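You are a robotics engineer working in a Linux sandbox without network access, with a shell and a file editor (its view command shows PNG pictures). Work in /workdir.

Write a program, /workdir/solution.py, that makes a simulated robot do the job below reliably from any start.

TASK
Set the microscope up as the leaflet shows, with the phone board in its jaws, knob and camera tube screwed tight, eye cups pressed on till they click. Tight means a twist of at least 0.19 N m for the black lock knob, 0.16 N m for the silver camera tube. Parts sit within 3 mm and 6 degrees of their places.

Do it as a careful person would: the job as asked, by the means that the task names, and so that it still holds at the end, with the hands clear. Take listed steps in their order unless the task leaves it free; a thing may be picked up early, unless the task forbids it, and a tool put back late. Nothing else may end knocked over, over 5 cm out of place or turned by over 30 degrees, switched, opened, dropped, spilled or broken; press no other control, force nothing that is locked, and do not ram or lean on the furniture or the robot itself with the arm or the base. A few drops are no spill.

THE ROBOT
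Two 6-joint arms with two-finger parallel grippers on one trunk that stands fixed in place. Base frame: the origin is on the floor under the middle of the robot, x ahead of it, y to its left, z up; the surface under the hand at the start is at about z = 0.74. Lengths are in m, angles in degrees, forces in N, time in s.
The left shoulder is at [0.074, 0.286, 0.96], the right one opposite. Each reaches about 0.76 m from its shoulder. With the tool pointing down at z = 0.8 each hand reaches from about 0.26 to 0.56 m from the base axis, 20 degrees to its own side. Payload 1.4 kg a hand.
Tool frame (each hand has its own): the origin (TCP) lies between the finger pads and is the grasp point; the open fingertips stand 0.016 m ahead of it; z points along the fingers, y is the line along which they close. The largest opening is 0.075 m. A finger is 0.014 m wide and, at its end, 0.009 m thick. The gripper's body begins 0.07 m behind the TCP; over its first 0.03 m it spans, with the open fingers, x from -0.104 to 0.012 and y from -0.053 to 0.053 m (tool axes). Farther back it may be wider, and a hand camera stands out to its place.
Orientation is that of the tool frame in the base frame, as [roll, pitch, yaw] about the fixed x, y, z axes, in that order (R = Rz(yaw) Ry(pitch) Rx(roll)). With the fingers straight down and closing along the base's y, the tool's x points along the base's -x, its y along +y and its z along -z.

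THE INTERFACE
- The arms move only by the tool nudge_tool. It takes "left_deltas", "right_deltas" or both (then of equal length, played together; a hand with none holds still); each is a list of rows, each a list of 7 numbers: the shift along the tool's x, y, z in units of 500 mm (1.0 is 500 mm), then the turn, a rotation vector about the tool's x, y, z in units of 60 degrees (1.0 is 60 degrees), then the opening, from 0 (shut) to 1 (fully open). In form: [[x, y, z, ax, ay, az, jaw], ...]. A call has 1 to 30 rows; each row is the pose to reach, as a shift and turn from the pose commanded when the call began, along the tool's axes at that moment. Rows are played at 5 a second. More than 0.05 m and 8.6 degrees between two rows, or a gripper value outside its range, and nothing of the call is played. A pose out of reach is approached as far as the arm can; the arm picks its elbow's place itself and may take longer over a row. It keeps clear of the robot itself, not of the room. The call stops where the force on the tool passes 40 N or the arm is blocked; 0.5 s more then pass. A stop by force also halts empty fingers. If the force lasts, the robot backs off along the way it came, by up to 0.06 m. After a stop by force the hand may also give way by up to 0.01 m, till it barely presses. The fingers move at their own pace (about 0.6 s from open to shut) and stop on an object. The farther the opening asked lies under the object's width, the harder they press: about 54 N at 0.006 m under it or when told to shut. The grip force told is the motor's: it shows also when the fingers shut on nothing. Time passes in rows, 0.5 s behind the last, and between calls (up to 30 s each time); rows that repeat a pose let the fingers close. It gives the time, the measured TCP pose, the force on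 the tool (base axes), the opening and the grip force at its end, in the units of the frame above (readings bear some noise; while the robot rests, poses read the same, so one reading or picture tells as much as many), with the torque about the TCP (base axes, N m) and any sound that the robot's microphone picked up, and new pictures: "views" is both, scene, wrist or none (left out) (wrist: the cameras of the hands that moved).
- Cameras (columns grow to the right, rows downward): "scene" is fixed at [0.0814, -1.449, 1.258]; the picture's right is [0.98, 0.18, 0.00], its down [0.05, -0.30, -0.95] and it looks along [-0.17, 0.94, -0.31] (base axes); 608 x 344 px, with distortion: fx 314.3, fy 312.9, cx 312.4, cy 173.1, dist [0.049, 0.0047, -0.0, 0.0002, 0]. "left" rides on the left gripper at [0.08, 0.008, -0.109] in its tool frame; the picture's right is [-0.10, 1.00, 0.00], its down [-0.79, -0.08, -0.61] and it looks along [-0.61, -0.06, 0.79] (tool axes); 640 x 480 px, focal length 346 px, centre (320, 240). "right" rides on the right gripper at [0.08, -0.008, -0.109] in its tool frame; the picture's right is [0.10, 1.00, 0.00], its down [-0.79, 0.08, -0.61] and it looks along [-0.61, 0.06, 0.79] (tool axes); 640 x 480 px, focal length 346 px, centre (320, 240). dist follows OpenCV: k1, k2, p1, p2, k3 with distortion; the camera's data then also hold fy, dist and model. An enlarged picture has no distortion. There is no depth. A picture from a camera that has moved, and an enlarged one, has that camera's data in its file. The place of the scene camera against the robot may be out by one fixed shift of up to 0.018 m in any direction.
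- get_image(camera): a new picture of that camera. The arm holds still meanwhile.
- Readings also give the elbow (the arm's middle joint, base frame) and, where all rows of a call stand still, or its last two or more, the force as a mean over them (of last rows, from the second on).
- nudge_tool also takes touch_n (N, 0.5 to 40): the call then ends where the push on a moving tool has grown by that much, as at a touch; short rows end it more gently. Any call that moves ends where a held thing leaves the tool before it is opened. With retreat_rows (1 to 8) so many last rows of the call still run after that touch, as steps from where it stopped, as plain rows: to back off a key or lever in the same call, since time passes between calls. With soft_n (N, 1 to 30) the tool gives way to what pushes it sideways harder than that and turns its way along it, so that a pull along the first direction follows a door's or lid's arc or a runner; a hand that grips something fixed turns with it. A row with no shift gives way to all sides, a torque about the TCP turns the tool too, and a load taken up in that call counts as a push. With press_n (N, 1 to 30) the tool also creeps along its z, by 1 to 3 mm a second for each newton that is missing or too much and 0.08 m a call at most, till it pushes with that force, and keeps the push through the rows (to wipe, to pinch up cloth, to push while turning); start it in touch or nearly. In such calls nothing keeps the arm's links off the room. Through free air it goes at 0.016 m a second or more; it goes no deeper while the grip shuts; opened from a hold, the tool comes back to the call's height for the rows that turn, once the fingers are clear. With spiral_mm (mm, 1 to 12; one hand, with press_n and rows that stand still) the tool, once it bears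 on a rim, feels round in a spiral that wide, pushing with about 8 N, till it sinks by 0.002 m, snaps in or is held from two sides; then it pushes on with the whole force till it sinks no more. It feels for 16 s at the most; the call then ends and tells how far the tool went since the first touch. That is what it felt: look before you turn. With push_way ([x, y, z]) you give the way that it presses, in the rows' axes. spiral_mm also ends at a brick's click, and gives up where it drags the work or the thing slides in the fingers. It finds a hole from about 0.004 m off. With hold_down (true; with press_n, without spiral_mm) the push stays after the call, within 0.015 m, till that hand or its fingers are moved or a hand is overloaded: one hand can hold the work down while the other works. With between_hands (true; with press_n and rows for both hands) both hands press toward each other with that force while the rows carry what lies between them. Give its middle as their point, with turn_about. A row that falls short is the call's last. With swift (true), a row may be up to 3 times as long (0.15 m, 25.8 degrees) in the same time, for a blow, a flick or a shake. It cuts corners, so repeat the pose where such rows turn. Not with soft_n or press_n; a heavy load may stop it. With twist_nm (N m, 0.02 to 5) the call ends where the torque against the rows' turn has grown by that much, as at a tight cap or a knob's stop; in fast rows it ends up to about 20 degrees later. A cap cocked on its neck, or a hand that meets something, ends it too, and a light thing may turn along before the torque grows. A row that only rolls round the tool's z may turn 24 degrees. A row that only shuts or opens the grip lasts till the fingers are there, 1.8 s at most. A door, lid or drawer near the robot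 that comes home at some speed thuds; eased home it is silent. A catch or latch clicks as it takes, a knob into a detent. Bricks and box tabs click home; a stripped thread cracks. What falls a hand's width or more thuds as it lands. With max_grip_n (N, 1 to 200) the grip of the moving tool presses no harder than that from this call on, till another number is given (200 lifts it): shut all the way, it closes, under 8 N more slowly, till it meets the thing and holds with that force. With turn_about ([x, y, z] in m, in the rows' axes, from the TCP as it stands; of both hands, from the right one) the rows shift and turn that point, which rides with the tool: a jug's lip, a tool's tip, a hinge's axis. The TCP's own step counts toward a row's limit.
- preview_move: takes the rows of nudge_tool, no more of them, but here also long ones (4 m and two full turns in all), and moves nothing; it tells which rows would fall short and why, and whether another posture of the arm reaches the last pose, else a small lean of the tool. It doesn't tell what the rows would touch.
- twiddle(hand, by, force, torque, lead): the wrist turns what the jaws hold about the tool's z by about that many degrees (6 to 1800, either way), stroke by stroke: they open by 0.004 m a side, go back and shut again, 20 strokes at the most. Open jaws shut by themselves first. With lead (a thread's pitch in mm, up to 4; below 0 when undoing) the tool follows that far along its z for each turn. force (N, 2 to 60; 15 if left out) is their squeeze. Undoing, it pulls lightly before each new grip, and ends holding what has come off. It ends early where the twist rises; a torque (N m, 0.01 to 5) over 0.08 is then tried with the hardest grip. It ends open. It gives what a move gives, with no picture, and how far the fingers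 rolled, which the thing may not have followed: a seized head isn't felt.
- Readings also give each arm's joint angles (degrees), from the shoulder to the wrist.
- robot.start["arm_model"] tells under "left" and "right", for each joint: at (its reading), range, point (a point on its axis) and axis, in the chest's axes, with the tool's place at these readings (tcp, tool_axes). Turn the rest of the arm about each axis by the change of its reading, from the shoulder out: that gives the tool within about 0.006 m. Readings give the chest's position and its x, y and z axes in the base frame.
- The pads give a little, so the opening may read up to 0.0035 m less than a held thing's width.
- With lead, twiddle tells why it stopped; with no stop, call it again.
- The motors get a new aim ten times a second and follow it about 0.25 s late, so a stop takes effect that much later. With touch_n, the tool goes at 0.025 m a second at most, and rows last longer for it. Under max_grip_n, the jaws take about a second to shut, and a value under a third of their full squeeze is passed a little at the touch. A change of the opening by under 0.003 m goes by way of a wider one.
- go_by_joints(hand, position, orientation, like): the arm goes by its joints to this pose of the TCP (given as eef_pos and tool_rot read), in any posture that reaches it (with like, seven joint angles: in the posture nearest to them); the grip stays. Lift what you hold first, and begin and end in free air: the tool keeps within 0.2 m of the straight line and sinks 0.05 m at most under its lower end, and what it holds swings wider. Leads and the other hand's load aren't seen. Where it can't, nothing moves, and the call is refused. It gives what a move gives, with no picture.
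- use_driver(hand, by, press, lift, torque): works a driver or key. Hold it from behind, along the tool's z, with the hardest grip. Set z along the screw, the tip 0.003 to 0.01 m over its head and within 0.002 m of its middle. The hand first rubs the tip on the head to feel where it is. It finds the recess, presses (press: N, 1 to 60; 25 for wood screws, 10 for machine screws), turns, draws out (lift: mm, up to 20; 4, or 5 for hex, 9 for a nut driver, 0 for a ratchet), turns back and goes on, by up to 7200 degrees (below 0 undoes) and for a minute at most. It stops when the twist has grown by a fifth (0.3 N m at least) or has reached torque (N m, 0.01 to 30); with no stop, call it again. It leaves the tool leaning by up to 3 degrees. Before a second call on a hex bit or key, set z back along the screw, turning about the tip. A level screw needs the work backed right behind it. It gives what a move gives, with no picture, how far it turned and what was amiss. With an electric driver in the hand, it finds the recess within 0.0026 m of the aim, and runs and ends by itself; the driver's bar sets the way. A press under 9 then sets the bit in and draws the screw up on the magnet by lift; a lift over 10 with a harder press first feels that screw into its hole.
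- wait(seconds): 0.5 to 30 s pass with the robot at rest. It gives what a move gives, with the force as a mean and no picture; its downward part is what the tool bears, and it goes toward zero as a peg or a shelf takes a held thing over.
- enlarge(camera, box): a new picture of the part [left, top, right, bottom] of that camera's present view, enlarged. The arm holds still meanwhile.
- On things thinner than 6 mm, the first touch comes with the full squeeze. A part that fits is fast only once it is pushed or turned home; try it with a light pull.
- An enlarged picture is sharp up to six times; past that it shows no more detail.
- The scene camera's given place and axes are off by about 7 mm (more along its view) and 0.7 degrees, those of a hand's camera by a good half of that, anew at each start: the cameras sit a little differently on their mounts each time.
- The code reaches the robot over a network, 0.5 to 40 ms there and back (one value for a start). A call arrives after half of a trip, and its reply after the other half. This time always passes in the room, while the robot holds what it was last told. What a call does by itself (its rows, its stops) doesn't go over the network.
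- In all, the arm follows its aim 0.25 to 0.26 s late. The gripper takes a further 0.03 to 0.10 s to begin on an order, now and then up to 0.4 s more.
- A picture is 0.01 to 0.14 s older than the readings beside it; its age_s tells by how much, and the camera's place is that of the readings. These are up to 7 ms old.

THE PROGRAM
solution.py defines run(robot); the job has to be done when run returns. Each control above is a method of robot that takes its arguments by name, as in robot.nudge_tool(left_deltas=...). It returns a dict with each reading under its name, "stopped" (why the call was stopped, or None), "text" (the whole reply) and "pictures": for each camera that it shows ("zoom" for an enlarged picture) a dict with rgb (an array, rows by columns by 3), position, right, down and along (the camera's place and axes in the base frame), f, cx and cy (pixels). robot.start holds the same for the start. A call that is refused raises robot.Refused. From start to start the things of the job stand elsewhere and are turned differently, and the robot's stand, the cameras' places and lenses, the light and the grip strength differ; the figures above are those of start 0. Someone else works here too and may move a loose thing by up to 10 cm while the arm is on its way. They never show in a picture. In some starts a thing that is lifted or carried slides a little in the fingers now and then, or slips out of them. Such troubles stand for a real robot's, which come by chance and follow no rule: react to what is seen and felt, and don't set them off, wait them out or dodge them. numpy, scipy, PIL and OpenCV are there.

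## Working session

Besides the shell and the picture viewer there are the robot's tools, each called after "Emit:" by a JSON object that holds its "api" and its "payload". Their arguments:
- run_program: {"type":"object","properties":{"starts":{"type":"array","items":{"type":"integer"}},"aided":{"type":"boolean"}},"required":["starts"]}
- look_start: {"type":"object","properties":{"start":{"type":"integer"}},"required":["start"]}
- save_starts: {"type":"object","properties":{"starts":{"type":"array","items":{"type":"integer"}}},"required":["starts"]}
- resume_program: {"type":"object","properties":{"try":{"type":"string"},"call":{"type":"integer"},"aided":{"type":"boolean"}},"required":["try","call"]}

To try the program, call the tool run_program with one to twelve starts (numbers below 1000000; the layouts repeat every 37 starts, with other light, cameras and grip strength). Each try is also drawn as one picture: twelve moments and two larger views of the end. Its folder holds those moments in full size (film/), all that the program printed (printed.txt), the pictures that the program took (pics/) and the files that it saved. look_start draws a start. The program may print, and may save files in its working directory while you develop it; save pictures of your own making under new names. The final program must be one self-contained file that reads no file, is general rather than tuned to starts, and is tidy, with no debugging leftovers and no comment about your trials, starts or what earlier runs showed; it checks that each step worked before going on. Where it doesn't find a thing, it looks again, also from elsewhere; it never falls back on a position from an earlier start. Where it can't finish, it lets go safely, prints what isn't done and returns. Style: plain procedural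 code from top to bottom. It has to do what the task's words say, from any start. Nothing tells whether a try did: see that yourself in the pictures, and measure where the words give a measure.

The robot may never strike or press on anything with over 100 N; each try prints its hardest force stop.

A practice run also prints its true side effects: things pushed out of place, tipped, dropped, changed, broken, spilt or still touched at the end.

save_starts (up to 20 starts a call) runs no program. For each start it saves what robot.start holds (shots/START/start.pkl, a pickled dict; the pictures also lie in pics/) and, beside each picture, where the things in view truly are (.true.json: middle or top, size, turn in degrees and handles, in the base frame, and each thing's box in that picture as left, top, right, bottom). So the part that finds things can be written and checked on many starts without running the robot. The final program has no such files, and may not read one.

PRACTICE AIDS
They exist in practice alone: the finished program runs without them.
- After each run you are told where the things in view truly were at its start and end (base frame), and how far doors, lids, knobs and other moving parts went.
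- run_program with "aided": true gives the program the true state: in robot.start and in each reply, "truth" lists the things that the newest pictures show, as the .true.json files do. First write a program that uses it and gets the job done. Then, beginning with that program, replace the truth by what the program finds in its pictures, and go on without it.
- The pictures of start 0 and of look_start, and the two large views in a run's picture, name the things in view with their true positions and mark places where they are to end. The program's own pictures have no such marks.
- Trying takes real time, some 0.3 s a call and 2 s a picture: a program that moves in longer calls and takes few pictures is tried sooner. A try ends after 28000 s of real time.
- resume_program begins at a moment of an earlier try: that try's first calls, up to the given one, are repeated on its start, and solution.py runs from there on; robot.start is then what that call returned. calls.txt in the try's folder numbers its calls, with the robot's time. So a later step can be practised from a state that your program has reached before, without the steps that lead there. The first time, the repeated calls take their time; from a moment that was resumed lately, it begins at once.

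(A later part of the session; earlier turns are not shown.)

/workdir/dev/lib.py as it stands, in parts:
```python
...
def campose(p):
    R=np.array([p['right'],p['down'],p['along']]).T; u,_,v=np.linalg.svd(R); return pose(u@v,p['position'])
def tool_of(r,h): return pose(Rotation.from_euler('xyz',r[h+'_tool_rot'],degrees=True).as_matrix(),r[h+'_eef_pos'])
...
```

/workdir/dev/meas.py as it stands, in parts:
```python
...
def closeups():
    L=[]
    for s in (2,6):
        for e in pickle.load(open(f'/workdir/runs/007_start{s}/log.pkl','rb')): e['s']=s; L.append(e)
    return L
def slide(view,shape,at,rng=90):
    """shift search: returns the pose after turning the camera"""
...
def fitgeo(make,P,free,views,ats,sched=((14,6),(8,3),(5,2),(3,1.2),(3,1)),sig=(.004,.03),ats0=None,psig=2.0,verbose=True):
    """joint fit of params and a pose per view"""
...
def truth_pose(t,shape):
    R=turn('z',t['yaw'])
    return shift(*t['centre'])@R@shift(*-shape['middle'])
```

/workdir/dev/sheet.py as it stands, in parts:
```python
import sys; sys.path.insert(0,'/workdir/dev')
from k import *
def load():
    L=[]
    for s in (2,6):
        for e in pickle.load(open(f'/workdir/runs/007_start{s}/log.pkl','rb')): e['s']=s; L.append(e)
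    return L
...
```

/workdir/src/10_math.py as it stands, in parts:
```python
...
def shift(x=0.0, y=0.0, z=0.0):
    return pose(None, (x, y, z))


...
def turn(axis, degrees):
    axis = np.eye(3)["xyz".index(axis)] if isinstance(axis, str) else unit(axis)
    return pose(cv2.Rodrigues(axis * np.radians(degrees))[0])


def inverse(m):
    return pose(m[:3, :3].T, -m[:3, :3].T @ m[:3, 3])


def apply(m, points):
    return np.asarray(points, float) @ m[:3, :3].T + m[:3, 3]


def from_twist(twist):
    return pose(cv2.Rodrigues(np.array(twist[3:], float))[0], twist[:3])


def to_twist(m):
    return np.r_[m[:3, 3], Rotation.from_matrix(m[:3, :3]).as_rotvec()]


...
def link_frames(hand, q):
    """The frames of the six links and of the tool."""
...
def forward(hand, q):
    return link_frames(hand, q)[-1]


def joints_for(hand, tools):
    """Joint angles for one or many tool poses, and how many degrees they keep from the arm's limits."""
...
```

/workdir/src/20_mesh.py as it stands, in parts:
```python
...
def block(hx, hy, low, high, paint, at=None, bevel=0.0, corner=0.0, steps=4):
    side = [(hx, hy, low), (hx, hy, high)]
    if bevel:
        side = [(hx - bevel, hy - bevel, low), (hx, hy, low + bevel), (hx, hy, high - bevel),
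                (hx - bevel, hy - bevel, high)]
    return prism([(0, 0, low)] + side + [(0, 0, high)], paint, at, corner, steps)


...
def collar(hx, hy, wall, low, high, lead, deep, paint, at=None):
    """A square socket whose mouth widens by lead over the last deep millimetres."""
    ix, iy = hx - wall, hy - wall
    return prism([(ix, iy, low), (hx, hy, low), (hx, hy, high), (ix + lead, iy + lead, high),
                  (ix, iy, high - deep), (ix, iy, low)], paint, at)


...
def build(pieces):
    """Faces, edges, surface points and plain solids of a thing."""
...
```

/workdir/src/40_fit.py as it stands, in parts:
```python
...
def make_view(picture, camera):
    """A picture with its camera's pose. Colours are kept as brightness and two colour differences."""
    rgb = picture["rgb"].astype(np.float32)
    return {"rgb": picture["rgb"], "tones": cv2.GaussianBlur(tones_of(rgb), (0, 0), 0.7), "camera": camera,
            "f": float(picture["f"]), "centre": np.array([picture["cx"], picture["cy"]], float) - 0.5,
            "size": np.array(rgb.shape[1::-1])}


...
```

View /workdir/tmp/a.png

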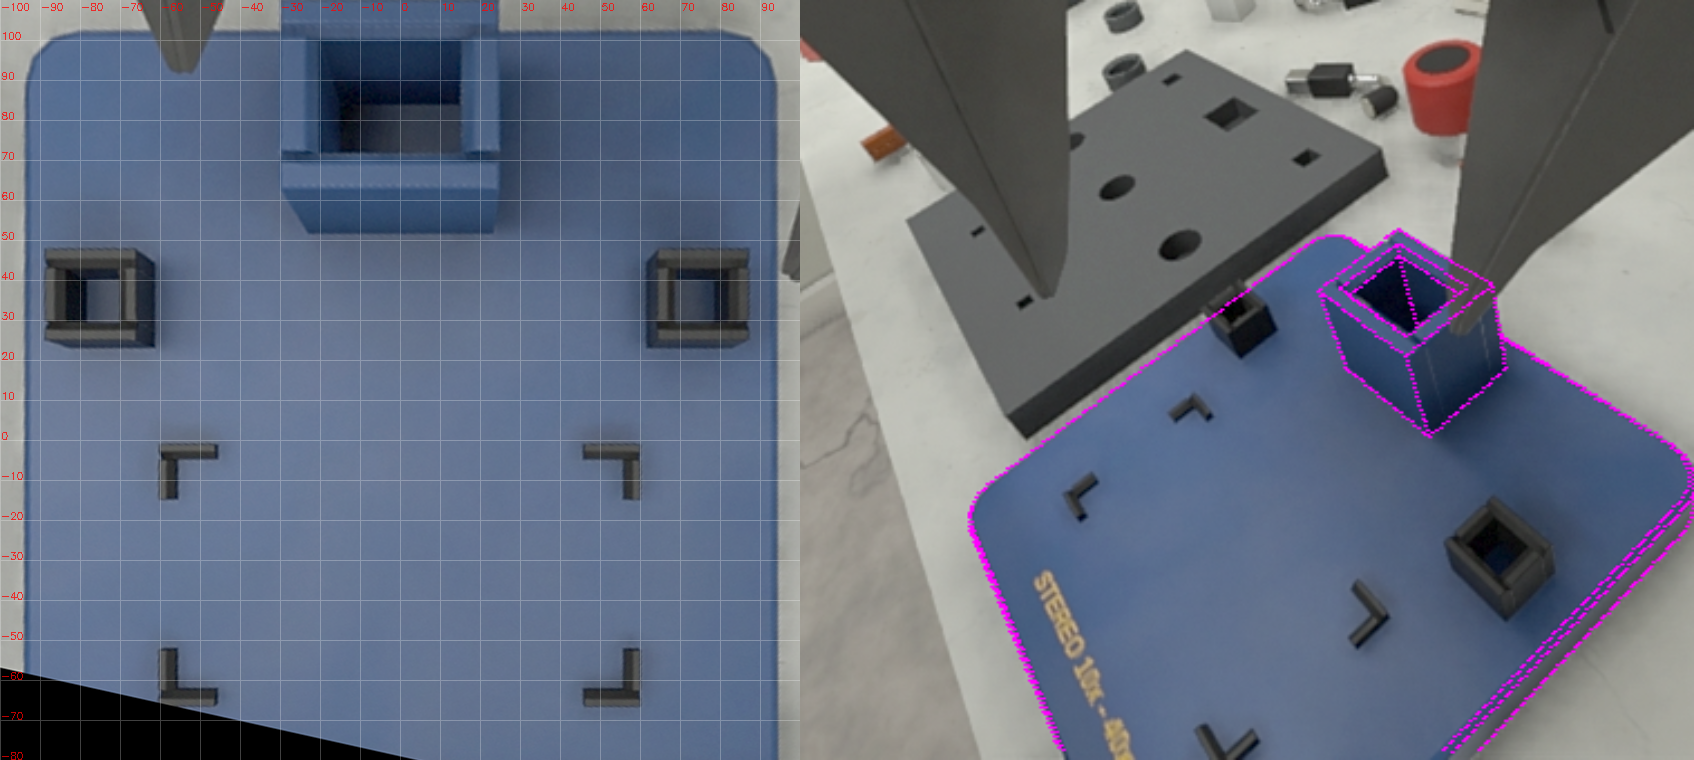

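```bash
cd /workdir && cat > dev/m1.py <<'EOF'
from meas import *
L=closeups()
def mk(P):
    o=[block(95,P['hy'],P['h0'],P['h'],'blue',bevel=P['bv'],corner=P['c']),collar(P['sx'],P['sy'],P['sw'],P['h'],66,P['sl'],P['sd'],'blue',mm(0,P['y']))]
    for s in (1,-1):
        o.append(collar(P['lx'],P['ly'],P['lw'],P['h'],P['lh'],P['ll'],3,'black',mm(s*P['px'],P['py'])))
        for t in (1,-1):
            b=P['bt']/2
            o.append(block(b,P['bl']/2,P['h'],P['bh'],'black',mm(s*(P['bx']+b),P['by0']+t*(P['by']-P['bl']/2))))
            o.append(block(P['bl']/2+b,b,P['h'],P['bh'],'black',mm(s*(P['bx']-P['bl']/2+b),P['by0']+t*(P['by']+b))))
    return o
P=dict(hy=103.5,h0=2,h=20,bv=1.5,c=15,sx=23,sy=20,y=71.5,sw=7.6,sl=2,sd=4,lx=11,ly=11,lw=4.5,lh=36,ll=1.5,px=72.5,py=34,bt=3.6,bl=10,bh=24,bx=55.6,by=28.6,by0=-33.5)
sh=build(mk(P)); idx=[0,1,2,3,40,41,42,43]
views=[make_view(L[i]['p'],campose(L[i]['p'])) for i in idx]
ats=[slide(v,sh,inverse(v['camera'])@truth_pose(L[i]['t'],sh),40) for v,i in zip(views,idx)]
P,ats,_=fitgeo(mk,P,[],views,ats,sig=(.01,.05),psig=5)
views+=[make_view(L[i]['z'],campose(L[i]['z'])) for i in idx]; ats=ats+ats
for k in range(2): P,ats,_=fitgeo(mk,P,list(P),views,ats,sched=((6,2),(4,1.2),(3,.8),(3,.8)),sig=(.01,.05),psig=2)
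sh=build(mk(P))
# calibration views
out=[]
for s in (2,6):
    st=pickle.load(open(f'shots/{s}/start.pkl','rb'))
    X={h:inverse(tool_of(st,h))@campose(st['pictures'][h]) for h in HANDS}
    for h,M,r in pickle.load(open(f'runs/006_start{s}/log.pkl','rb')):
        p=r['pictures'][h]; v=make_view(p,campose(p)); B=truth_pose(r['truth'][0],sh)
        a=slide(v,sh,inverse(v['camera'])@B,40)
        _,(a,),(w,)=fitgeo(mk,P,[],[v],[a],sched=((20,10),(14,6),(8,3),(5,2),(3,1),(3,.8)),sig=(.02,.08),verbose=False)
        t=v['camera']@inverse(X[h]); q=joints_for(h,t)[0]
        out.append(dict(s=s,h=h,q=q,qc=joints_for(h,M)[0],X=X[h],B=B,a=a,w=w))
print([o['w'] for o in out])
pickle.dump(out,open('tmp/cal.pkl','wb'))
EOF
time python3 dev/m1.py
cat > dev/c1.py <<'EOF'
from lib import *
from scipy.optimize import least_squares
D=[o for o in pickle.load(open('tmp/cal.pkl','rb')) if o['w']>.45]
def grav(h,q):
    F=link_frames(h,q); ax=[-SIDE[h]*F[0][:3,2],F[1][:3,1],F[2][:3,1],F[3][:3,1],SIDE[h]*F[4][:3,2],-SIDE[h]*F[5][:3,0]]
    ms=[(1,1.2,(0,0,.13)),(2,.9,(.12,0,.055)),(3,.45,(.06,0,0)),(4,.35,(.02,0,0)),(5,.7,(.08,0,-.015))]
    return np.array([sum(np.cross(apply(F[k],c)-F[j][:3,3],[0,0,-9.81*m])@ax[j] for k,m,c in ms if k>=j) for j in range(6)])
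for s in (2,6):
  for h in HANDS:
    d=[o for o in D if o['s']==s and o['h']==h]
    G=[grav(h,o['q']) for o in d]
    def res(x,mode):
        r=[]
        for o,g in zip(d,G):
            q=o['q']+x[:6]
            if 'g' in mode: q=q+x[15:21]*g
            if 'b' in mode: q=q+x[21:27]*np.sign(o['qc']-o['q'])
            if 's' in mode: q=q+x[27:33]*np.tanh(g/.1)
            if 'k' in mode: q=q+x[33:39]*(o['q']-[0,0,90,0,90,0])/90
            C=forward(h,q)@o['X']@from_twist(x[6:12]*[1e-3,1e-3,1e-3,.01745,.01745,.01745])
            B=o['B']@mm(x[12],x[13])@turn('z',x[14])
            e=to_twist(inverse(B)@C@o['a']); r.append(np.r_[e[:3]*1e3,np.degrees(e[3:])*4])
        return np.r_[np.ravel(r),x[:6]/3,x[6:9]/3,x[9:12]/.4,x[12:15]/.3,x[15:]/2]
    e=res(np.zeros(39),'')[:6*len(d)].reshape(-1,6); print(s,h,len(d),'raw',np.sqrt((e**2).mean(0))/[1,1,1,4,4,4])
    for mode in ['','g','gb','gbsk']:
        o=least_squares(res,np.zeros(39),args=(mode,),loss='soft_l1',max_nfev=12); e=o.fun[:6*len(d)].reshape(-1,6)
        print('  ',mode,np.round(np.sqrt((e**2).mean(0))/[1,1,1,4,4,4],2),np.round(o.x[:12],1) if mode in('g',) else '',np.round(o.x[15:15+6*len(mode)],2) if mode in('gb','gbsk') else '')
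EOF
time python3 dev/c1.py
```

```text
 | fit [0.59, 0.53, 0.55, 0.58, 0.56, 0.56, 0.6, 0.61]
hy=103.33(0.06) h0=1.11(0.24) h=20.18(0.08) bv=1.71(0.03) c=14.35(0.19) sx=23.13(0.04) sy=20.09(0.03) y=71.66(0.06) sw=7.95(0.05) sl=2.59(0.06) sd=2.14(0.10) lx=10.65(0.03) ly=10.69(0.03) lw=4.18(0.06) lh=38.21(0.09) ll=1.93(0.06) px=72.14(0.03) py=33.62(0.06) bt=3.71(0.06) bl=10.00(0.07) bh=24.37(0.11) bx=55.64(0.06) by=28.65(0.05) by0=-33.50(0.06) | fit [0.6, 0.57, 0.57, 0.54, 0.62, 0.61, 0.66, 0.63, 0.58, 0.52, 0.56, 0.52, 0.57, 0.58]
hy=103.50(0.06) h0=-0.57(0.34) h=20.21(0.08) bv=1.81(0.03) c=14.18(0.19) sx=23.19(0.04) sy=20.13(0.03) y=71.82(0.06) sw=7.98(0.05) sl=2.60(0.06) sd=2.16(0.10) lx=10.67(0.03) ly=10.71(0.03) lw=4.19(0.06) lh=38.19(0.08) ll=1.93(0.07) px=72.24(0.04) py=33.72(0.06) bt=3.76(0.06) bl=10.01(0.07) bh=24.34(0.11) bx=55.71(0.05) by=28.65(0.05) by0=-33.49(0.06) | fit [0.61, 0.57, 0.57, 0.51, 0.63, 0.61, 0.66, 0.61, 0.61, 0.55, 0.58, 0.5, 0.59, 0.58]
[0.58, 0.58, 0.6, 0.57, 0.55, 0.59, 0.57, 0.57, 0.57, 0.58, 0.54, 0.55, 0.59, 0.58, 0.53, 0.56, 0.59, 0.6, 0.59, 0.56, 0.54, 0.55, 0.59, 0.58, 0.64, 0.63, 0.61, 0.62, 0.62, 0.59, 0.62, 0.6, 0.62, 0.64, 0.61, 0.68, 0.62, 0.67, 0.66, 0.59, 0.59, 0.63, 0.61, 0.61, 0.62, 0.62, 0.56, 0.63, 0.59, 0.64, 0.59, 0.57, 0.63, 0.64, 0.62, 0.58, 0.63, 0.62, 0.58, 0.57, 0.21, 0.63, 0.47, 0.45, 0.64, 0.63, 0.54, 0.48, 0.52, 0.5, 0.55, 0.38, 0.41, 0.54, 0.5, 0.5, 0.41, 0.52, 0.54, 0.51, 0.55, 0.52, 0.48, 0.31, 0.52, 0.6, 0.52, 0.5]
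2 left 22 raw [7.1488 8.9495 8.202  0.8548 0.9482 0.7619]
    [1.59 2.19 2.11 0.32 0.41 0.78]  
   g [1.59 2.23 1.6  0.33 0.36 0.77] [-0.2 -0.5  3.6 -1.8 -1.2 -1.  -0.3  6.7  2.3  0.1  0.1  0.1] 
   gb [1.78 1.47 1.22 0.19 0.27 0.37]  [-0.   -0.04 -0.92  1.06  0.85  0.57 -0.05  0.09 -0.09 -0.21 -0.25 -0.67]
   gbsk [1.57 1.4  1.23 0.18 0.26 0.36]  [-0.   -0.18 -0.62  0.44  1.89  0.06 -0.07  0.1  -0.09 -0.2  -0.26 -0.49  0.    0.25  1.64  0.04 -0.18  0.1   0.77  1.79  0.03 -0.82  0.6  -0.29]
2 right 22 raw [19.3817 16.2996  9.2136  4.3757  1.5219  2.3744]
    [2.15 2.54 1.64 0.36 0.5  0.88]  
   g [2.01 2.46 1.28 0.31 0.51 0.86] [-3.   1.9  2.1  3.  -3.2  0.4  2.7 -0.7 -1.7 -0.1  0.1 -0.1] 
   gb [1.72 1.32 1.37 0.25 0.36 0.45]  [-0.   -0.02 -0.35  0.97 -0.04  0.58 -0.12  0.01  0.17 -0.08 -0.32 -0.7 ]
   gbsk [1.58 1.36 1.44 0.25 0.34 0.4 ]  [ 0.    0.05 -0.31  0.5  -0.04  0.06 -0.09 -0.03  0.12 -0.08 -0.29 -0.6   0.    0.64 -0.18  0.17  0.17  0.34 -0.22 -0.05  0.7   0.65  0.24 -0.21]
6 left 18 raw [12.1954 10.2684  7.7674  2.5179  2.1084  3.4456]
    [8.87 7.67 3.78 1.59 1.73 3.33]  
   g [9.65 7.39 3.79 1.62 1.25 3.4 ] [ 0.8 -2.8  0.1 -1.7  1.7  1.1  0.2 -2.1 -2.5  0.9  0.5  0. ] 
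   gb [5.93 3.55 2.28 0.65 0.81 1.67]  [-0.    0.27  0.95  0.28  1.19  1.04 -0.42 -0.2  -0.12 -0.94 -1.15 -3.59]
   gbsk [4.69 3.33 2.29 0.53 0.8  1.55]  [-0.    0.33 -0.3   0.58  0.2   0.11 -0.49 -0.13 -0.01 -0.76 -1.14 -3.3   0.   -0.72 -0.4  -0.3   0.7   0.8   4.68 -0.34  1.21 -2.52  1.73 -1.12]
6 right 20 raw [11.6101  6.7308  9.9697  1.297   1.9698  4.2829]
    [4.62 5.97 2.07 1.5  1.25 4.18]  
   g [4.57 6.24 2.05 1.4  1.03 4.14] [-0.6 -1.  -4.5  1.1  0.8 -1.5  2.1  0.4 10.9  0.5 -0.2 -0.4] 
   gb [4.1  3.35 1.72 0.73 0.76 1.49]  [-0.   -0.09  0.03  0.51 -0.06 -8.19  0.06 -0.    0.04 -0.48 -0.97 -4.39]
   gbsk [4.19 2.75 1.49 0.51 0.73 1.32]  [-0.    0.11 -0.11  0.56 -2.52 -0.44  0.36 -0.16 -0.08 -0.39 -0.92 -4.14 -0.    0.37 -0.01 -0.25  0.97 -5.74 -1.61 -0.09  3.23 -3.14  0.99 -0.24]
real	0m45.319s
user	1m19.318s
sys	0m2.336s

real	1m59.901s
user	1m58.280s
sys	0m0.172s
```

```bash
cd /workdir && sed -i '1i import os; os.environ["OMP_NUM_THREADS"]="1"; os.environ["OPENBLAS_NUM_THREADS"]="1"' dev/lib.py && python3 -c "import matplotlib" ; cat > dev/c2.py <<'EOF'
from lib import *
D=[o for o in pickle.load(open('tmp/cal.pkl','rb')) if o['w']>.45]
def grav(h,q):
    F=link_frames(h,q); ax=[-SIDE[h]*F[0][:3,2],F[1][:3,1],F[2][:3,1],F[3][:3,1],SIDE[h]*F[4][:3,2],-SIDE[h]*F[5][:3,0]]
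    ms=[(1,1.2,(0,0,.13)),(2,.9,(.12,0,.055)),(3,.45,(.06,0,0)),(4,.35,(.02,0,0)),(5,.7,(.08,0,-.015))]
    return np.array([sum(np.cross(apply(F[k],c)-F[j][:3,3],[0,0,-9.81*m])@ax[j] for k,m,c in ms if k>=j) for j in range(6)])
Xt={(2,'left'):(-.3,6.7,2.3),(2,'right'):(2.7,-.7,-1.7)}
rows=[]
for s,h in ((6,'right'),(6,'left'),(2,'right')):
    d=[o for o in D if o['s']==s and o['h']==h]
    E=np.array([joints_for(h,o['B']@inverse(o['a'])@inverse(o['X']))[0]-o['q'] for o in d]); G=np.array([grav(h,o['q']) for o in d]); C=np.array([o['qc']-o['q'] for o in d])
    row=[]
    for j in range(6):
        im=np.full((220,260,3),255,np.uint8); g=G[:,j]; lo,hi=min(g.min(),0)-.05,max(g.max(),0)+.05; e=E[:,j]-np.median(E[:,j])*(j<5)
        X=lambda v:int(10+240*(v-lo)/(hi-lo))
        for k in range(-6,7): cv2.line(im,(0,110-k*17),(260,110-k*17),(200,200,200) if k else (0,0,0),1)
        cv2.line(im,(X(0),0),(X(0),220),(0,0,0),1)
        for a,b,c in zip(g,e,C[:,j]): cv2.circle(im,(X(a),int(110-b*17)),3,(0,0,255) if c>0 else (255,0,0),-1)
        cv2.putText(im,f'{s}{h[0]} q{j+1} g {lo:.1f}..{hi:.1f}',(2,12),0,.45,(0,100,0),1); row.append(im)
    rows.append(np.hstack(row))
cv2.imwrite('tmp/a.png',np.vstack(rows))
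EOF
python3 dev/c2.py
```

```text
Traceback (most recent call last):
  File "<string>", line 1, in <module>
    import matplotlib
ModuleNotFoundError: No module named 'matplotlib'
```

View /workdir/tmp/a.png

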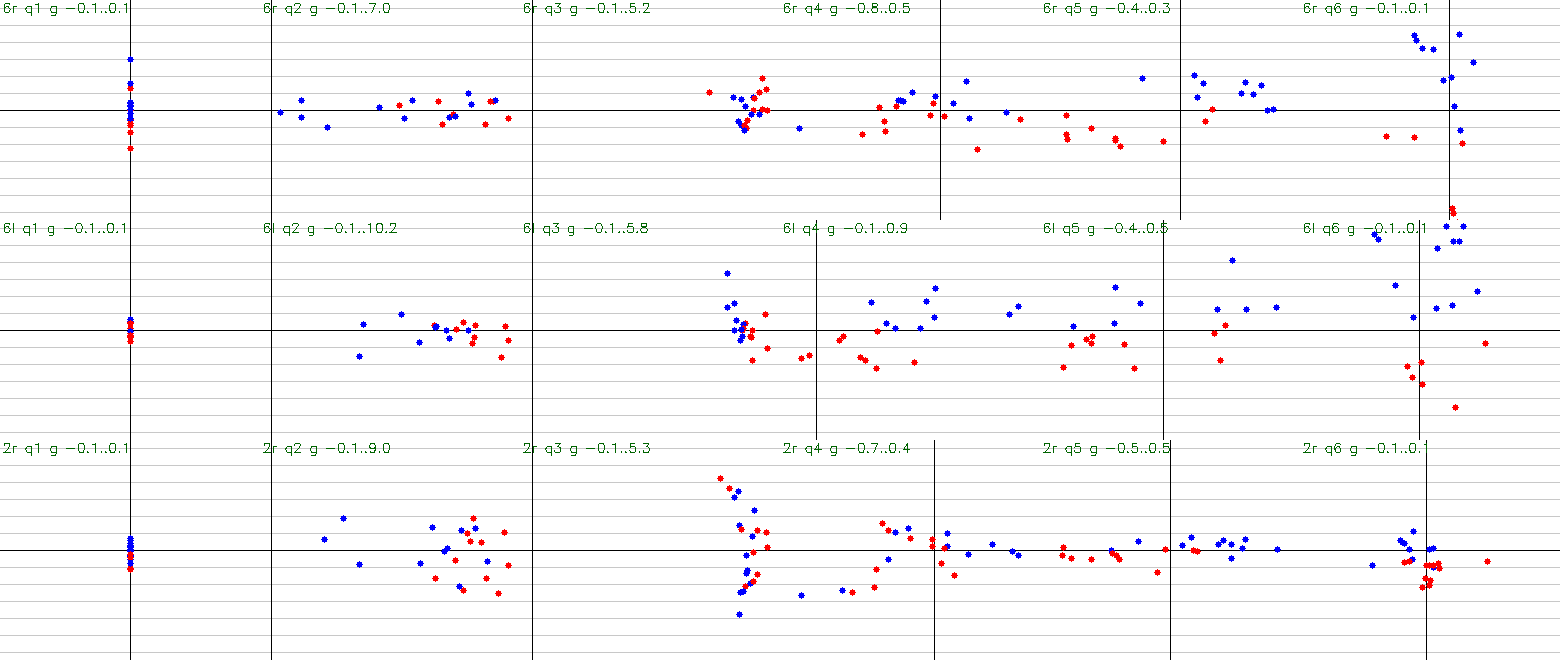

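```bash
cd /workdir && cat >> dev/c2.py <<'EOF'
for s,h in ((6,'right'),(6,'left'),(2,'right')):
    d=[o for o in D if o['s']==s and o['h']==h]
    E=np.array([joints_for(h,o['B']@inverse(o['a'])@inverse(o['X']))[0]-o['q'] for o in d]); G=np.array([grav(h,o['q']) for o in d]); C=np.array([o['qc']-o['q'] for o in d])
    if s==6:
      for j in (4,5):
        i=np.argsort(C[:,j]); print(s,h,j+1,' '.join(f'{a:.1f}:{b:.1f}' for a,b in zip(C[i,j],E[i,j])))
    for j in range(6):
        A=np.c_[np.ones(len(d)),np.sign(C[:,j]),G[:,j]]; x=np.linalg.lstsq(A,C[:,j],rcond=None)[0]; print('  cmd-read q',j+1,np.round(x,2),(C[:,j]-A@x).std().round(2),end=';')
    print()
EOF
python3 dev/c2.py
```

```text
6 right 5 -3.0:3.0 -2.7:2.8 -2.2:2.6 -2.2:2.4 -2.1:2.5 -1.7:1.9 -1.6:1.9 -1.2:1.7 -0.9:1.0 -0.2:1.0 0.3:1.0 0.5:0.3 0.8:-0.1 1.3:0.7 1.3:-0.5 1.5:-0.7 1.6:-0.9 2.0:-0.8 2.2:-0.8 2.8:-1.2
6 right 6 -5.4:4.4 -5.3:2.8 -5.0:3.5 -4.9:4.4 -4.8:4.1 -4.7:3.6 -4.4:1.9 -4.3:1.7 -2.4:0.2 -0.9:-1.2 1.0:-2.0 1.1:-1.6 1.9:-5.8 3.0:-1.6 4.1:-6.1 4.3:-7.9 4.6:-6.6 4.8:-7.1 5.0:-7.3 5.2:-8.1
  cmd-read q 1 [-0.04  0.24  0.  ] 0.17;  cmd-read q 2 [ 0.3   0.82 -0.07] 0.29;  cmd-read q 3 [ 0.09  0.89 -0.05] 0.21;  cmd-read q 4 [-0.03  1.03 -1.09] 0.49;  cmd-read q 5 [-0.17  1.63  0.11] 0.78;  cmd-read q 6 [-0.22  3.84 29.85] 1.39;
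6 left 5 -4.2:6.2 -2.7:4.6 -2.0:3.7 -1.7:3.4 -1.4:3.3 -1.4:2.3 -1.4:3.3 -0.8:2.5 0.8:1.9 1.1:1.5 1.2:2.4 1.4:1.2 1.5:1.2 1.5:1.3 1.5:1.7 2.6:-0.2 2.7:0.3 2.8:-0.1
6 left 6 -5.0:6.1 -4.2:5.2 -4.2:5.2 -4.1:6.1 -4.0:4.8 -3.7:5.3 -3.6:5.6 -1.7:2.2 -1.2:2.6 -0.9:1.4 -0.8:1.2 -0.5:0.8 2.0:-0.8 3.9:-1.9 4.1:-2.8 4.4:-3.2 4.4:-2.2 5.1:-4.6
  cmd-read q 1 [0.09 0.21 0.  ] 0.16;  cmd-read q 2 [ 0.84  1.2  -0.11] 0.24;  cmd-read q 3 [ 2.83  1.16 -0.56] 0.34;  cmd-read q 4 [-0.25  1.7   0.07] 0.92;  cmd-read q 5 [-0.14  1.78 -0.56] 0.81;  cmd-read q 6 [  0.7    3.4  -11.15] 1.39;
  cmd-read q 1 [0.   0.17 0.  ] 0.12;  cmd-read q 2 [ 0.48  1.09 -0.08] 0.21;  cmd-read q 3 [-1.78  0.97  0.34] 0.19;  cmd-read q 4 [-0.28  1.54 -2.41] 0.51;  cmd-read q 5 [-0.06  1.51 -1.99] 0.63;  cmd-read q 6 [ -0.73   4.25 -28.66] 1.28;
```

```bash
cd /workdir
cat > src/30_parts.py <<'EOF'
def base_pieces():
    o = [block(95, 103.5, 0, 20, "blue", bevel=1.8, corner=14), collar(23.1, 20.1, 7.9, 20, 66, 2.5, 2.3, "blue", mm(0, 71.6))]
    for s in (1, -1):
        o.append(collar(10.6, 10.6, 4.2, 20, 38, 1.9, 2.5, "black", mm(s * 72.1, 33.6)))
        for t in (1, -1):
            o.append(block(1.85, 5, 20, 24.2, "black", mm(s * 57.45, -33.5 + t * 23.6)))
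            o.append(block(6.85, 1.85, 20, 24.2, "black", mm(s * 52.45, -33.5 + t * 30.45)))
    return o
EOF
cat > solution.py <<'EOF'
import sys; sys.path.insert(0,'/workdir/dev')
from lib import *
def run(robot):
    st=robot.start; log=[]; h='right'
    X=inverse(tool_of(st,h))@campose(st['pictures'][h])
    b=np.array(st['truth'][0]['centre'])
    robot.go_by_joints(hand='left',position=[.25,.5,1.1],orientation=[180,30,180])
    M=shift(b[0]+.03,b[1],.90)@turn('y',172)
    r=robot.go_by_joints(hand=h,position=M[:3,3].tolist(),orientation=Rotation.from_matrix(M[:3,:3]).as_euler('xyz',degrees=True).tolist())
    q0=joints_for(h,M)[0]; S={'cmd':M}
    def play(qs,tag,pic=True):
        rows=[]
        for q in qs:
            t=to_twist(inverse(S['cmd'])@forward(h,q)); rows.append([*(t[:3]/.5),*(np.degrees(t[3:])/60),1.0])
        t0=time.time()
        r=robot.nudge_tool(right_deltas=rows,swift=True,**({'views':'wrist'} if pic else {}))
        S['cmd']=forward(h,qs[-1])
        log.append(dict(tag=tag,qc=qs[-1],r=r,dt=time.time()-t0,n=len(rows)))
        return r
    D=np.array([.3,1.2,1.2,1.6,2,5.])
    for k in [0,.5,1,1.5,2,2.25,2.5,2,1.5,1,.5,0,-.5,-1,-1.5,-2,-2.25,-2.5,-1.5,-.5,0]:
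        r=play([q0+D*k*[1,-1,1,1,1,1]],'stair')
    print(r['text'])
    rng=np.random.default_rng(0)
    for k in range(12):
        q=q0+rng.uniform(-1,1,6)*[1,1,1,2,2,3]
        amp=np.linspace(2.3,.7,13)*(-1)**np.arange(13) if k<6 else np.repeat(np.linspace(2.3,.7,13)*(-1)**np.arange(13),2)
        play([q]+[q+D*a*[1,-1,1,1,1,1] for a in amp]+[q,q],'gauss')
    r=robot.wait(seconds=5); log.append(dict(tag='wait',qc=q,r=dict(r,pictures=robot.get_image(camera=h)['pictures']),dt=0,n=0))
    pickle.dump((log,X,st['truth'][0]),open('log.pkl','wb'))
EOF
cat > dev/c3.py <<'EOF'
from meas import *
sh=build(base_pieces()); h='right'
for f in sorted(glob.glob(f'runs/{sys.argv[1]}_*/log.pkl')):
    log,X,t=pickle.load(open(f,'rb')); B=truth_pose(t,sh); print(f); E=None
    R=[]
    for e in log:
        p=e['r']['pictures'][h]; v=make_view(p,campose(p))
        a=slide(v,sh,inverse(v['camera'])@B,60)
        _,(a,),(w,)=fitgeo(lambda P:base_pieces(),{},[],[v],[a],sched=((20,10),(8,3),(5,2),(3,.8)),sig=(.02,.08),verbose=False)
        R.append((joints_for(h,tool_of(e['r'],h))[0],joints_for(h,B@inverse(a)@inverse(X))[0]))
    off=np.median([b-a for (a,b),e in zip(R,log) if e['tag']=='gauss'],0); q0=log[0]['qc']
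    F=lambda v:' '.join(f'{x:5.2f}' for x in v)
    for (qr,qt),e in zip(R,log):
        if e['tag']=='stair': print(f"{(e['qc']-q0)[5]/5:5.2f}",'|',F(qr-q0),'|',F(qt-off-q0))
        else: print(e['n'],f"{e['dt']:.1f}s|",F(qr-e['qc']),'|',F(qt-off-e['qc']))
EOF
```

```text
(no output)
```

Emit:
{"api": "run_program", "payload": {"starts": [6], "aided": true}}

```text
start 6: the program ran to its end; ended at 85 s after 37 calls; force stops 0; side effects: none; picture: runs/008_start6/film.png
truly, at the start (base frame, m): microscope base middle [0.271, -0.123, 0.773], turned -93.0 degrees; white stage plate middle [0.215, -0.298, 0.745], turned -94.0 degrees; spot lamp middle [0.391, 0.021, 0.749], turned -66.0 degrees; spot lamp middle [0.495, -0.114, 0.749], turned 64.0 degrees; green phone board middle [0.296, -0.378, 0.754], turned -96.0 degrees; square column middle [0.214, 0.353, 0.817], turned -25.0 degrees; black spacer sleeve middle [0.572, -0.45, 0.764], turned 86.0 degrees; blue focus arm middle [0.36, -0.499, 0.765], turned -81.0 degrees; binocular body middle [0.407, -0.362, 0.802], turned -63.0 degrees; eyepiece middle [0.233, 0.015, 0.766], turned -110.0 degrees; eyepiece middle [0.513, 0.381, 0.766], turned -47.0 degrees; red eyepiece camera middle [0.517, 0.272, 0.768], turned 66.0 degrees; black lock knob middle [0.549, -0.357, 0.749], turned -89.0 degrees; rubber eye cup middle [0.508, 0.163, 0.747], turned -153.0 degrees; rubber eye cup middle [0.315, 0.397, 0.747], turned 133.0 degrees; silver camera tube middle [0.404, 0.37, 0.757], turned 132.0 degrees
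truly, at the end (base frame, m): microscope base middle [0.271, -0.123, 0.773], turned -93.0 degrees; white stage plate middle [0.215, -0.298, 0.745], turned -94.0 degrees; spot lamp middle [0.391, 0.021, 0.749], turned -66.0 degrees; spot lamp middle [0.495, -0.114, 0.749], turned 64.0 degrees; green phone board middle [0.296, -0.378, 0.754], turned -96.0 degrees; square column middle [0.214, 0.353, 0.817], turned -25.0 degrees; black spacer sleeve middle [0.572, -0.45, 0.764], turned 86.0 degrees; blue focus arm middle [0.36, -0.499, 0.765], turned -81.0 degrees; binocular body middle [0.407, -0.362, 0.802], turned -63.0 degrees; eyepiece middle [0.233, 0.015, 0.766], turned -110.0 degrees; eyepiece middle [0.513, 0.381, 0.766], turned -47.0 degrees; red eyepiece camera middle [0.517, 0.272, 0.768], turned 66.0 degrees; black lock knob middle [0.549, -0.357, 0.749], turned -89.0 degrees; rubber eye cup middle [0.508, 0.163, 0.747], turned -153.0 degrees; rubber eye cup middle [0.315, 0.397, 0.747], turned 133.0 degrees; silver camera tube middle [0.404, 0.37, 0.757], turned 132.0 degrees
clock: 18.8
left_eef_pos: [0.2506, 0.503, 1.0951]
left_tool_rot: [-179.8, 29.2, -179.2]
left_force: [1.8, 1.1, -1.6]
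left_wrist_torque: [0.03, 0.03, 0.04]
left_width: 0.0748
left_gripper_force: 0.2
left_joint angles: [-54.0, -4.3, 0.0, 82.5, 83.5, 66.9, -49.5]
left_elbow: [0.0589, 0.3028, 1.2207]
right_eef_pos: [0.3061, -0.1182, 0.8963]
right_tool_rot: [179.3, 7.8, -178.9]
right_force: [3.9, 2.3, 0.8]
right_wrist_torque: [0.06, -0.04, 0.06]
right_width: 0.0749
right_gripper_force: 0.1
right_joint angles: [34.0, 11.7, 0.0, 110.1, 51.3, 93.6, 32.6]
right_elbow: [0.1208, -0.2593, 1.2175]
right joints allow a turn about the tool's z of: [80.0, -160.0]
chest position: [-0.0001, -0.0001, 0.9598]
chest axes: [[1.0, 0.0, 0.0], [0.0, 1.0, 0.0], [0.0, 0.0, 1.0]]
```

```bash
cd /workdir && python3 dev/c3.py 008; grep -v "^left" runs/008_start6/printed.txt | head -20
```

```text
runs/008_start6/log.pkl
 0.00 |  0.01  1.45 -1.06  1.04 -0.56 -0.48 |  0.22  1.52 -1.01  1.01 -0.63 -0.63
 0.50 |  0.11  0.30  0.15  0.92  0.19  1.90 |  0.16  0.34  0.26  0.81  0.02  1.52
 1.00 |  0.17 -0.22  0.87  1.03  1.20  4.28 |  0.10 -0.28  1.09  0.81  0.99  3.77
 1.50 |  0.21 -0.50  1.10  1.52  2.26  6.55 |  0.05 -0.54  1.38  0.93  1.82  5.57
 2.00 |  0.26 -0.95  1.66  2.22  3.16  8.88 | -0.04 -0.99  1.83  1.81  2.81  7.99
 2.25 |  0.34 -1.46  2.07  2.58  3.75 10.41 |  0.02 -1.54  2.38  2.21  3.55  9.70
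 2.50 |  0.38 -1.88  2.35  3.24  4.02 11.50 |  0.01 -1.95  2.76  2.63  3.85 10.76
 2.00 |  0.43 -1.88  2.35  3.23  4.06 10.95 |  0.03 -2.15  2.91  2.84  3.95 10.90
 1.50 |  0.32 -1.77  2.32  3.09  3.81  8.64 |  0.03 -2.09  2.84  2.83  3.90  8.78
 1.00 |  0.29 -1.74  2.34  2.48  2.81  6.13 |  0.10 -1.99  2.72  2.54  3.09  6.41
 0.50 |  0.12 -1.62  1.78  1.51  1.72  3.54 |  0.19 -1.89  2.30  1.65  2.21  4.06
 0.00 |  0.10 -0.82  1.15  0.82  0.94  0.98 |  0.25 -1.11  1.47  0.95  1.17  1.43
-0.50 | -0.02 -0.45  0.98 -0.44 -0.22 -1.69 |  0.32 -0.50  1.03 -0.05  0.22 -0.97
-1.00 |  0.03  0.39 -0.12 -0.95 -0.93 -3.88 |  0.40  0.39 -0.13 -0.70 -0.64 -3.34
-1.50 | -0.01  0.78 -0.39 -2.03 -2.17 -6.35 |  0.48  0.94 -0.59 -1.75 -1.86 -5.98
-2.00 | -0.18  1.31 -1.12 -2.48 -3.03 -8.83 |  0.47  1.56 -1.44 -2.05 -2.64 -7.97
-2.25 | -0.17  1.65 -1.51 -2.98 -3.69 -10.32 |  0.42  1.89 -1.88 -2.62 -3.30 -9.75
-2.50 | -0.25  2.33 -2.23 -3.07 -4.18 -11.58 |  0.43  2.37 -2.39 -2.78 -3.86 -11.00
-1.50 | -0.20  2.29 -2.28 -3.00 -3.81 -8.87 |  0.38  2.62 -2.71 -2.83 -3.97 -9.78
-0.50 | -0.05  2.16 -1.60 -1.66 -2.08 -3.98 |  0.22  2.55 -2.19 -2.01 -2.60 -5.07
 0.00 | -0.10  1.53 -0.94 -0.90 -0.84 -1.21 |  0.12  1.88 -1.24 -1.03 -1.25 -1.80
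16 3.3s| -0.16 -0.24  0.41 -0.16  0.05  0.45 | -0.19 -0.25  0.36 -0.06 -0.05  0.30
16 3.1s|  0.06 -0.10 -0.13  0.05  0.09  0.64 |  0.06 -0.08 -0.15  0.05  0.10  0.63
16 3.1s| -0.01 -0.02  0.60 -0.31  0.08  0.41 |  0.01 -0.08  0.68 -0.38 -0.00  0.27
16 3.3s|  0.12 -0.44  0.81 -0.34  0.19  0.47 |  0.33 -0.45  0.76 -0.26  0.06  0.36
16 3.3s|  0.03 -0.13  0.24 -0.17  0.19  0.45 | -0.08 -0.13  0.35 -0.29  0.18  0.27
16 3.5s| -0.03 -0.12  0.38 -0.30  0.11  0.58 | -0.04 -0.04  0.35 -0.28  0.06  0.53
29 5.0s|  0.07 -0.10  0.55  0.12  0.22  0.74 |  0.20 -0.03  0.53  0.13  0.30  0.82
29 5.1s|  0.14  0.35 -0.20  0.27  0.19  0.79 |  0.25  0.32 -0.04  0.13  0.24  0.80
29 4.6s| -0.02  0.03  0.40 -0.17  0.37  0.77 | -0.02  0.10  0.28 -0.12  0.39  0.82
29 5.1s| -0.03  0.29 -0.11  0.24  0.31  0.41 |  0.27  0.37 -0.09  0.20  0.38  0.52
29 5.5s| -0.01 -0.08  0.38 -0.07  0.29  0.88 | -0.03 -0.15  0.50 -0.08  0.30  0.93
29 4.8s| -0.13  0.00  0.33  0.09  0.12  0.82 | -0.18 -0.07  0.39  0.14  0.09  0.83
0 0.0s| -0.09 -0.05  0.36  0.02  0.17  0.75 | -0.13 -0.07  0.37  0.13  0.13  0.71
clock: 18.8
right_eef_pos: [0.3061, -0.1182, 0.8963]
right_tool_rot: [179.3, 7.8, -178.9]
right_force: [3.9, 2.3, 0.8]
right_wrist_torque: [0.06, -0.04, 0.06]
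right_width: 0.0749
right_gripper_force: 0.1
right_joint angles: [34.0, 11.7, 0.0, 110.1, 51.3, 93.6, 32.6]
right_elbow: [0.1208, -0.2593, 1.2175]
right joints allow a turn about the tool's z of: [80.0, -160.0]
chest position: [-0.0001, -0.0001, 0.9598]
chest axes: [[1.0, 0.0, 0.0], [0.0, 1.0, 0.0], [0.0, 0.0, 1.0]]
```

```bash
cd /workdir
cat > solution.py <<'EOF'
import sys; sys.path.insert(0,'/workdir/dev')
from lib import *
def run(robot):
    st=robot.start; log=[]; h='right'
    robot.go_by_joints(hand='left',position=[.25,.5,1.1],orientation=[180,30,180])
    M=shift(.42,-.12,.92)@turn('y',165)
    r=robot.go_by_joints(hand=h,position=M[:3,3].tolist(),orientation=Rotation.from_matrix(M[:3,:3]).as_euler('xyz',degrees=True).tolist())
    q0=joints_for(h,M)[0]; S={'cmd':M}
    def play(qs,tag):
        rows=[]
        for q in qs:
            t=to_twist(inverse(S['cmd'])@forward(h,q)); rows.append([*(t[:3]/.5),*(np.degrees(t[3:])/60),1.0])
        t0=time.time()
        r=robot.nudge_tool(right_deltas=rows)
        S['cmd']=forward(h,qs[-1])
        log.append(dict(tag=tag,qc=qs[-1],r=r,dt=time.time()-t0,n=len(rows)))
        return r
    sg=np.array([1,-1,1,1,1,1])
    play([q0-3*sg,q0-3*sg],'a'); play([q0,q0],'a')
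    for k in list(np.arange(0,3,.05))+list(np.arange(3,-2,-.05)): play([q0+k*sg],'ramp')
    for k in range(5): log.append(dict(tag='w',qc=log[-1]['qc'],r=robot.wait(seconds=2),dt=0,n=0))
    pickle.dump(log,open('log.pkl','wb'))
EOF
cat > dev/c4.py <<'EOF'
from lib import *
h='right'; rows=[]
for f in sorted(glob.glob(f'runs/{sys.argv[1]}_*/log.pkl')):
    log=pickle.load(open(f,'rb'))[2:]; q0=log[0]['qc']
    C=np.array([e['qc']-q0 for e in log]); R=np.array([joints_for(h,tool_of(e['r'],h))[0]-q0 for e in log]); print(np.mean([e['dt'] for e in log]))
    P=np.array([e['r']['right_eef_pos'] for e in log]); print(P[-6:].tolist())
    row=[]
    for j in range(6):
        im=np.full((300,300,3),255,np.uint8); s=1 if j!=1 else -1
        for k in range(-2,4): cv2.line(im,(0,180-k*55),(300,180-k*55),(210,210,210),1); cv2.line(im,(120+k*55,0),(120+k*55,300),(210,210,210),1)
        cv2.polylines(im,[np.c_[120+s*C[:,j]*55,180-s*R[:,j]*55].astype(np.int32)],False,(0,0,200),1); row.append(im)
    rows.append(np.hstack(row))
cv2.imwrite('tmp/a.png',np.vstack(rows))
EOF
```

```text
(no output)
```

Emit:
{"api": "run_program", "payload": {"starts": [2], "aided": true}}

```text
start 2: the program ran to its end; ended at 132 s after 169 calls; force stops 0; side effects: none; picture: runs/009_start2/film.png
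truly, at the start (base frame, m): microscope base middle [0.329, -0.06, 0.773], turned -89.0 degrees; white stage plate middle [0.253, -0.302, 0.745], turned -82.0 degrees; brown board jaw middle [0.275, 0.428, 0.753], turned -88.0 degrees; spot lamp middle [0.517, 0.141, 0.749], turned 64.0 degrees; brown board jaw middle [0.5, -0.012, 0.753], turned 176.0 degrees; spot lamp middle [0.613, 0.25, 0.749], turned -90.0 degrees; green phone board middle [0.278, -0.457, 0.754], turned -95.0 degrees; square column middle [0.554, 0.327, 0.817], turned -69.0 degrees; black spacer sleeve middle [0.628, -0.408, 0.764], turned 68.0 degrees; blue focus arm middle [0.437, -0.448, 0.765], turned -91.0 degrees; binocular body middle [0.401, -0.315, 0.802], turned 53.0 degrees; eyepiece middle [0.59, 0.019, 0.766], turned 22.0 degrees; eyepiece middle [0.574, -0.096, 0.766], turned 102.0 degrees; red eyepiece camera middle [0.524, 0.048, 0.768], turned -7.0 degrees; black lock knob middle [0.539, -0.233, 0.749], turned 39.0 degrees; rubber eye cup middle [0.495, 0.425, 0.747], turned -98.0 degrees
truly, at the end (base frame, m): microscope base middle [0.329, -0.06, 0.773], turned -89.0 degrees; white stage plate middle [0.253, -0.302, 0.745], turned -82.0 degrees; brown board jaw middle [0.275, 0.428, 0.753], turned -88.0 degrees; spot lamp middle [0.517, 0.141, 0.749], turned 64.0 degrees; brown board jaw middle [0.5, -0.012, 0.753], turned 176.0 degrees; spot lamp middle [0.613, 0.25, 0.749], turned -90.0 degrees; green phone board middle [0.278, -0.457, 0.754], turned -95.0 degrees; square column middle [0.554, 0.327, 0.817], turned -69.0 degrees; black spacer sleeve middle [0.628, -0.408, 0.764], turned 68.0 degrees; blue focus arm middle [0.437, -0.448, 0.765], turned -91.0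 degrees; binocular body middle [0.401, -0.315, 0.802], turned 53.0 degrees; eyepiece middle [0.59, 0.019, 0.766], turned 22.0 degrees; eyepiece middle [0.574, -0.096, 0.766], turned 102.0 degrees; red eyepiece camera middle [0.524, 0.048, 0.768], turned -7.0 degrees; black lock knob middle [0.539, -0.233, 0.749], turned 39.0 degrees; rubber eye cup middle [0.495, 0.425, 0.747], turned -98.0 degrees
```

```bash
cd /workdir && python3 dev/c4.py 009
```

```text
0.6217465458494245
[[0.4325, -0.1234, 0.919], [0.4327, -0.1234, 0.919], [0.433, -0.1235, 0.9191], [0.4332, -0.1235, 0.9192], [0.4333, -0.1236, 0.9192], [0.4335, -0.1236, 0.9192]]
```

View /workdir/tmp/a.png

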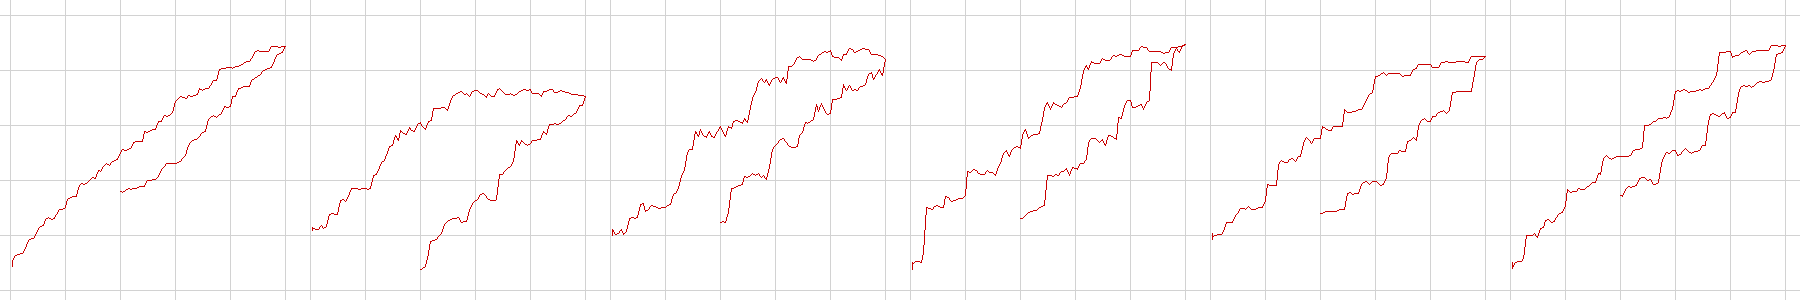

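```bash
cd /workdir
cat > solution.py <<'EOF'
import sys; sys.path.insert(0,'/workdir/dev')
from lib import *
def run(robot):
    st=robot.start; log=[]; h='right'
    robot.go_by_joints(hand='left',position=[.25,.5,1.1],orientation=[180,30,180])
    M=shift(.42,-.12,.92)@turn('y',165)
    r=robot.go_by_joints(hand=h,position=M[:3,3].tolist(),orientation=Rotation.from_matrix(M[:3,:3]).as_euler('xyz',degrees=True).tolist())
    q0=joints_for(h,M)[0]; S={'cmd':M}
    def play(qs):
        rows=[]
        for q in qs:
            t=to_twist(inverse(S['cmd'])@forward(h,q)); rows.append([*(t[:3]/.5),*(np.degrees(t[3:])/60),1.0])
        r=robot.nudge_tool(right_deltas=rows,swift=True)
        S['cmd']=forward(h,qs[-1])
        return joints_for(h,tool_of(r,h))[0]
    rng=np.random.default_rng(0); D=np.array([.3,1.1,.8,.9,.8,1.])
    for mode in range(4):
        for k in range(7):
            q=q0+rng.uniform(-1,1,6)*4; sg=np.array([1,1,1,-1,1,1]); c=q+sg*D; out=[]
            for it in range(5):
                back=c-sg*(2*D+[.8,1.6,.8,1.6][mode])
                rows=[back,back,c] if mode<2 else [back,back,c-sg*[0,0,.6,1.0][mode],c-sg*[0,0,.3,.5][mode],c]
                if it==0: rows=[back]+rows
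                e=play(rows)-q; out.append(np.r_[e,(forward(h,q+e)-forward(h,q))[:3,3]*1e3]); c=c-.8*e
            log.append((mode,out))
    for mode in range(4):
        E=np.array([o for m,o in log if m==mode])
        for it in (0,1,2,4): print(mode,it,np.round(np.sqrt((E[:,it]**2).mean(0)),2), np.round(E[:,0].mean(0)[:6],2) if it==0 else '')
EOF
```

```text
(no output)
```

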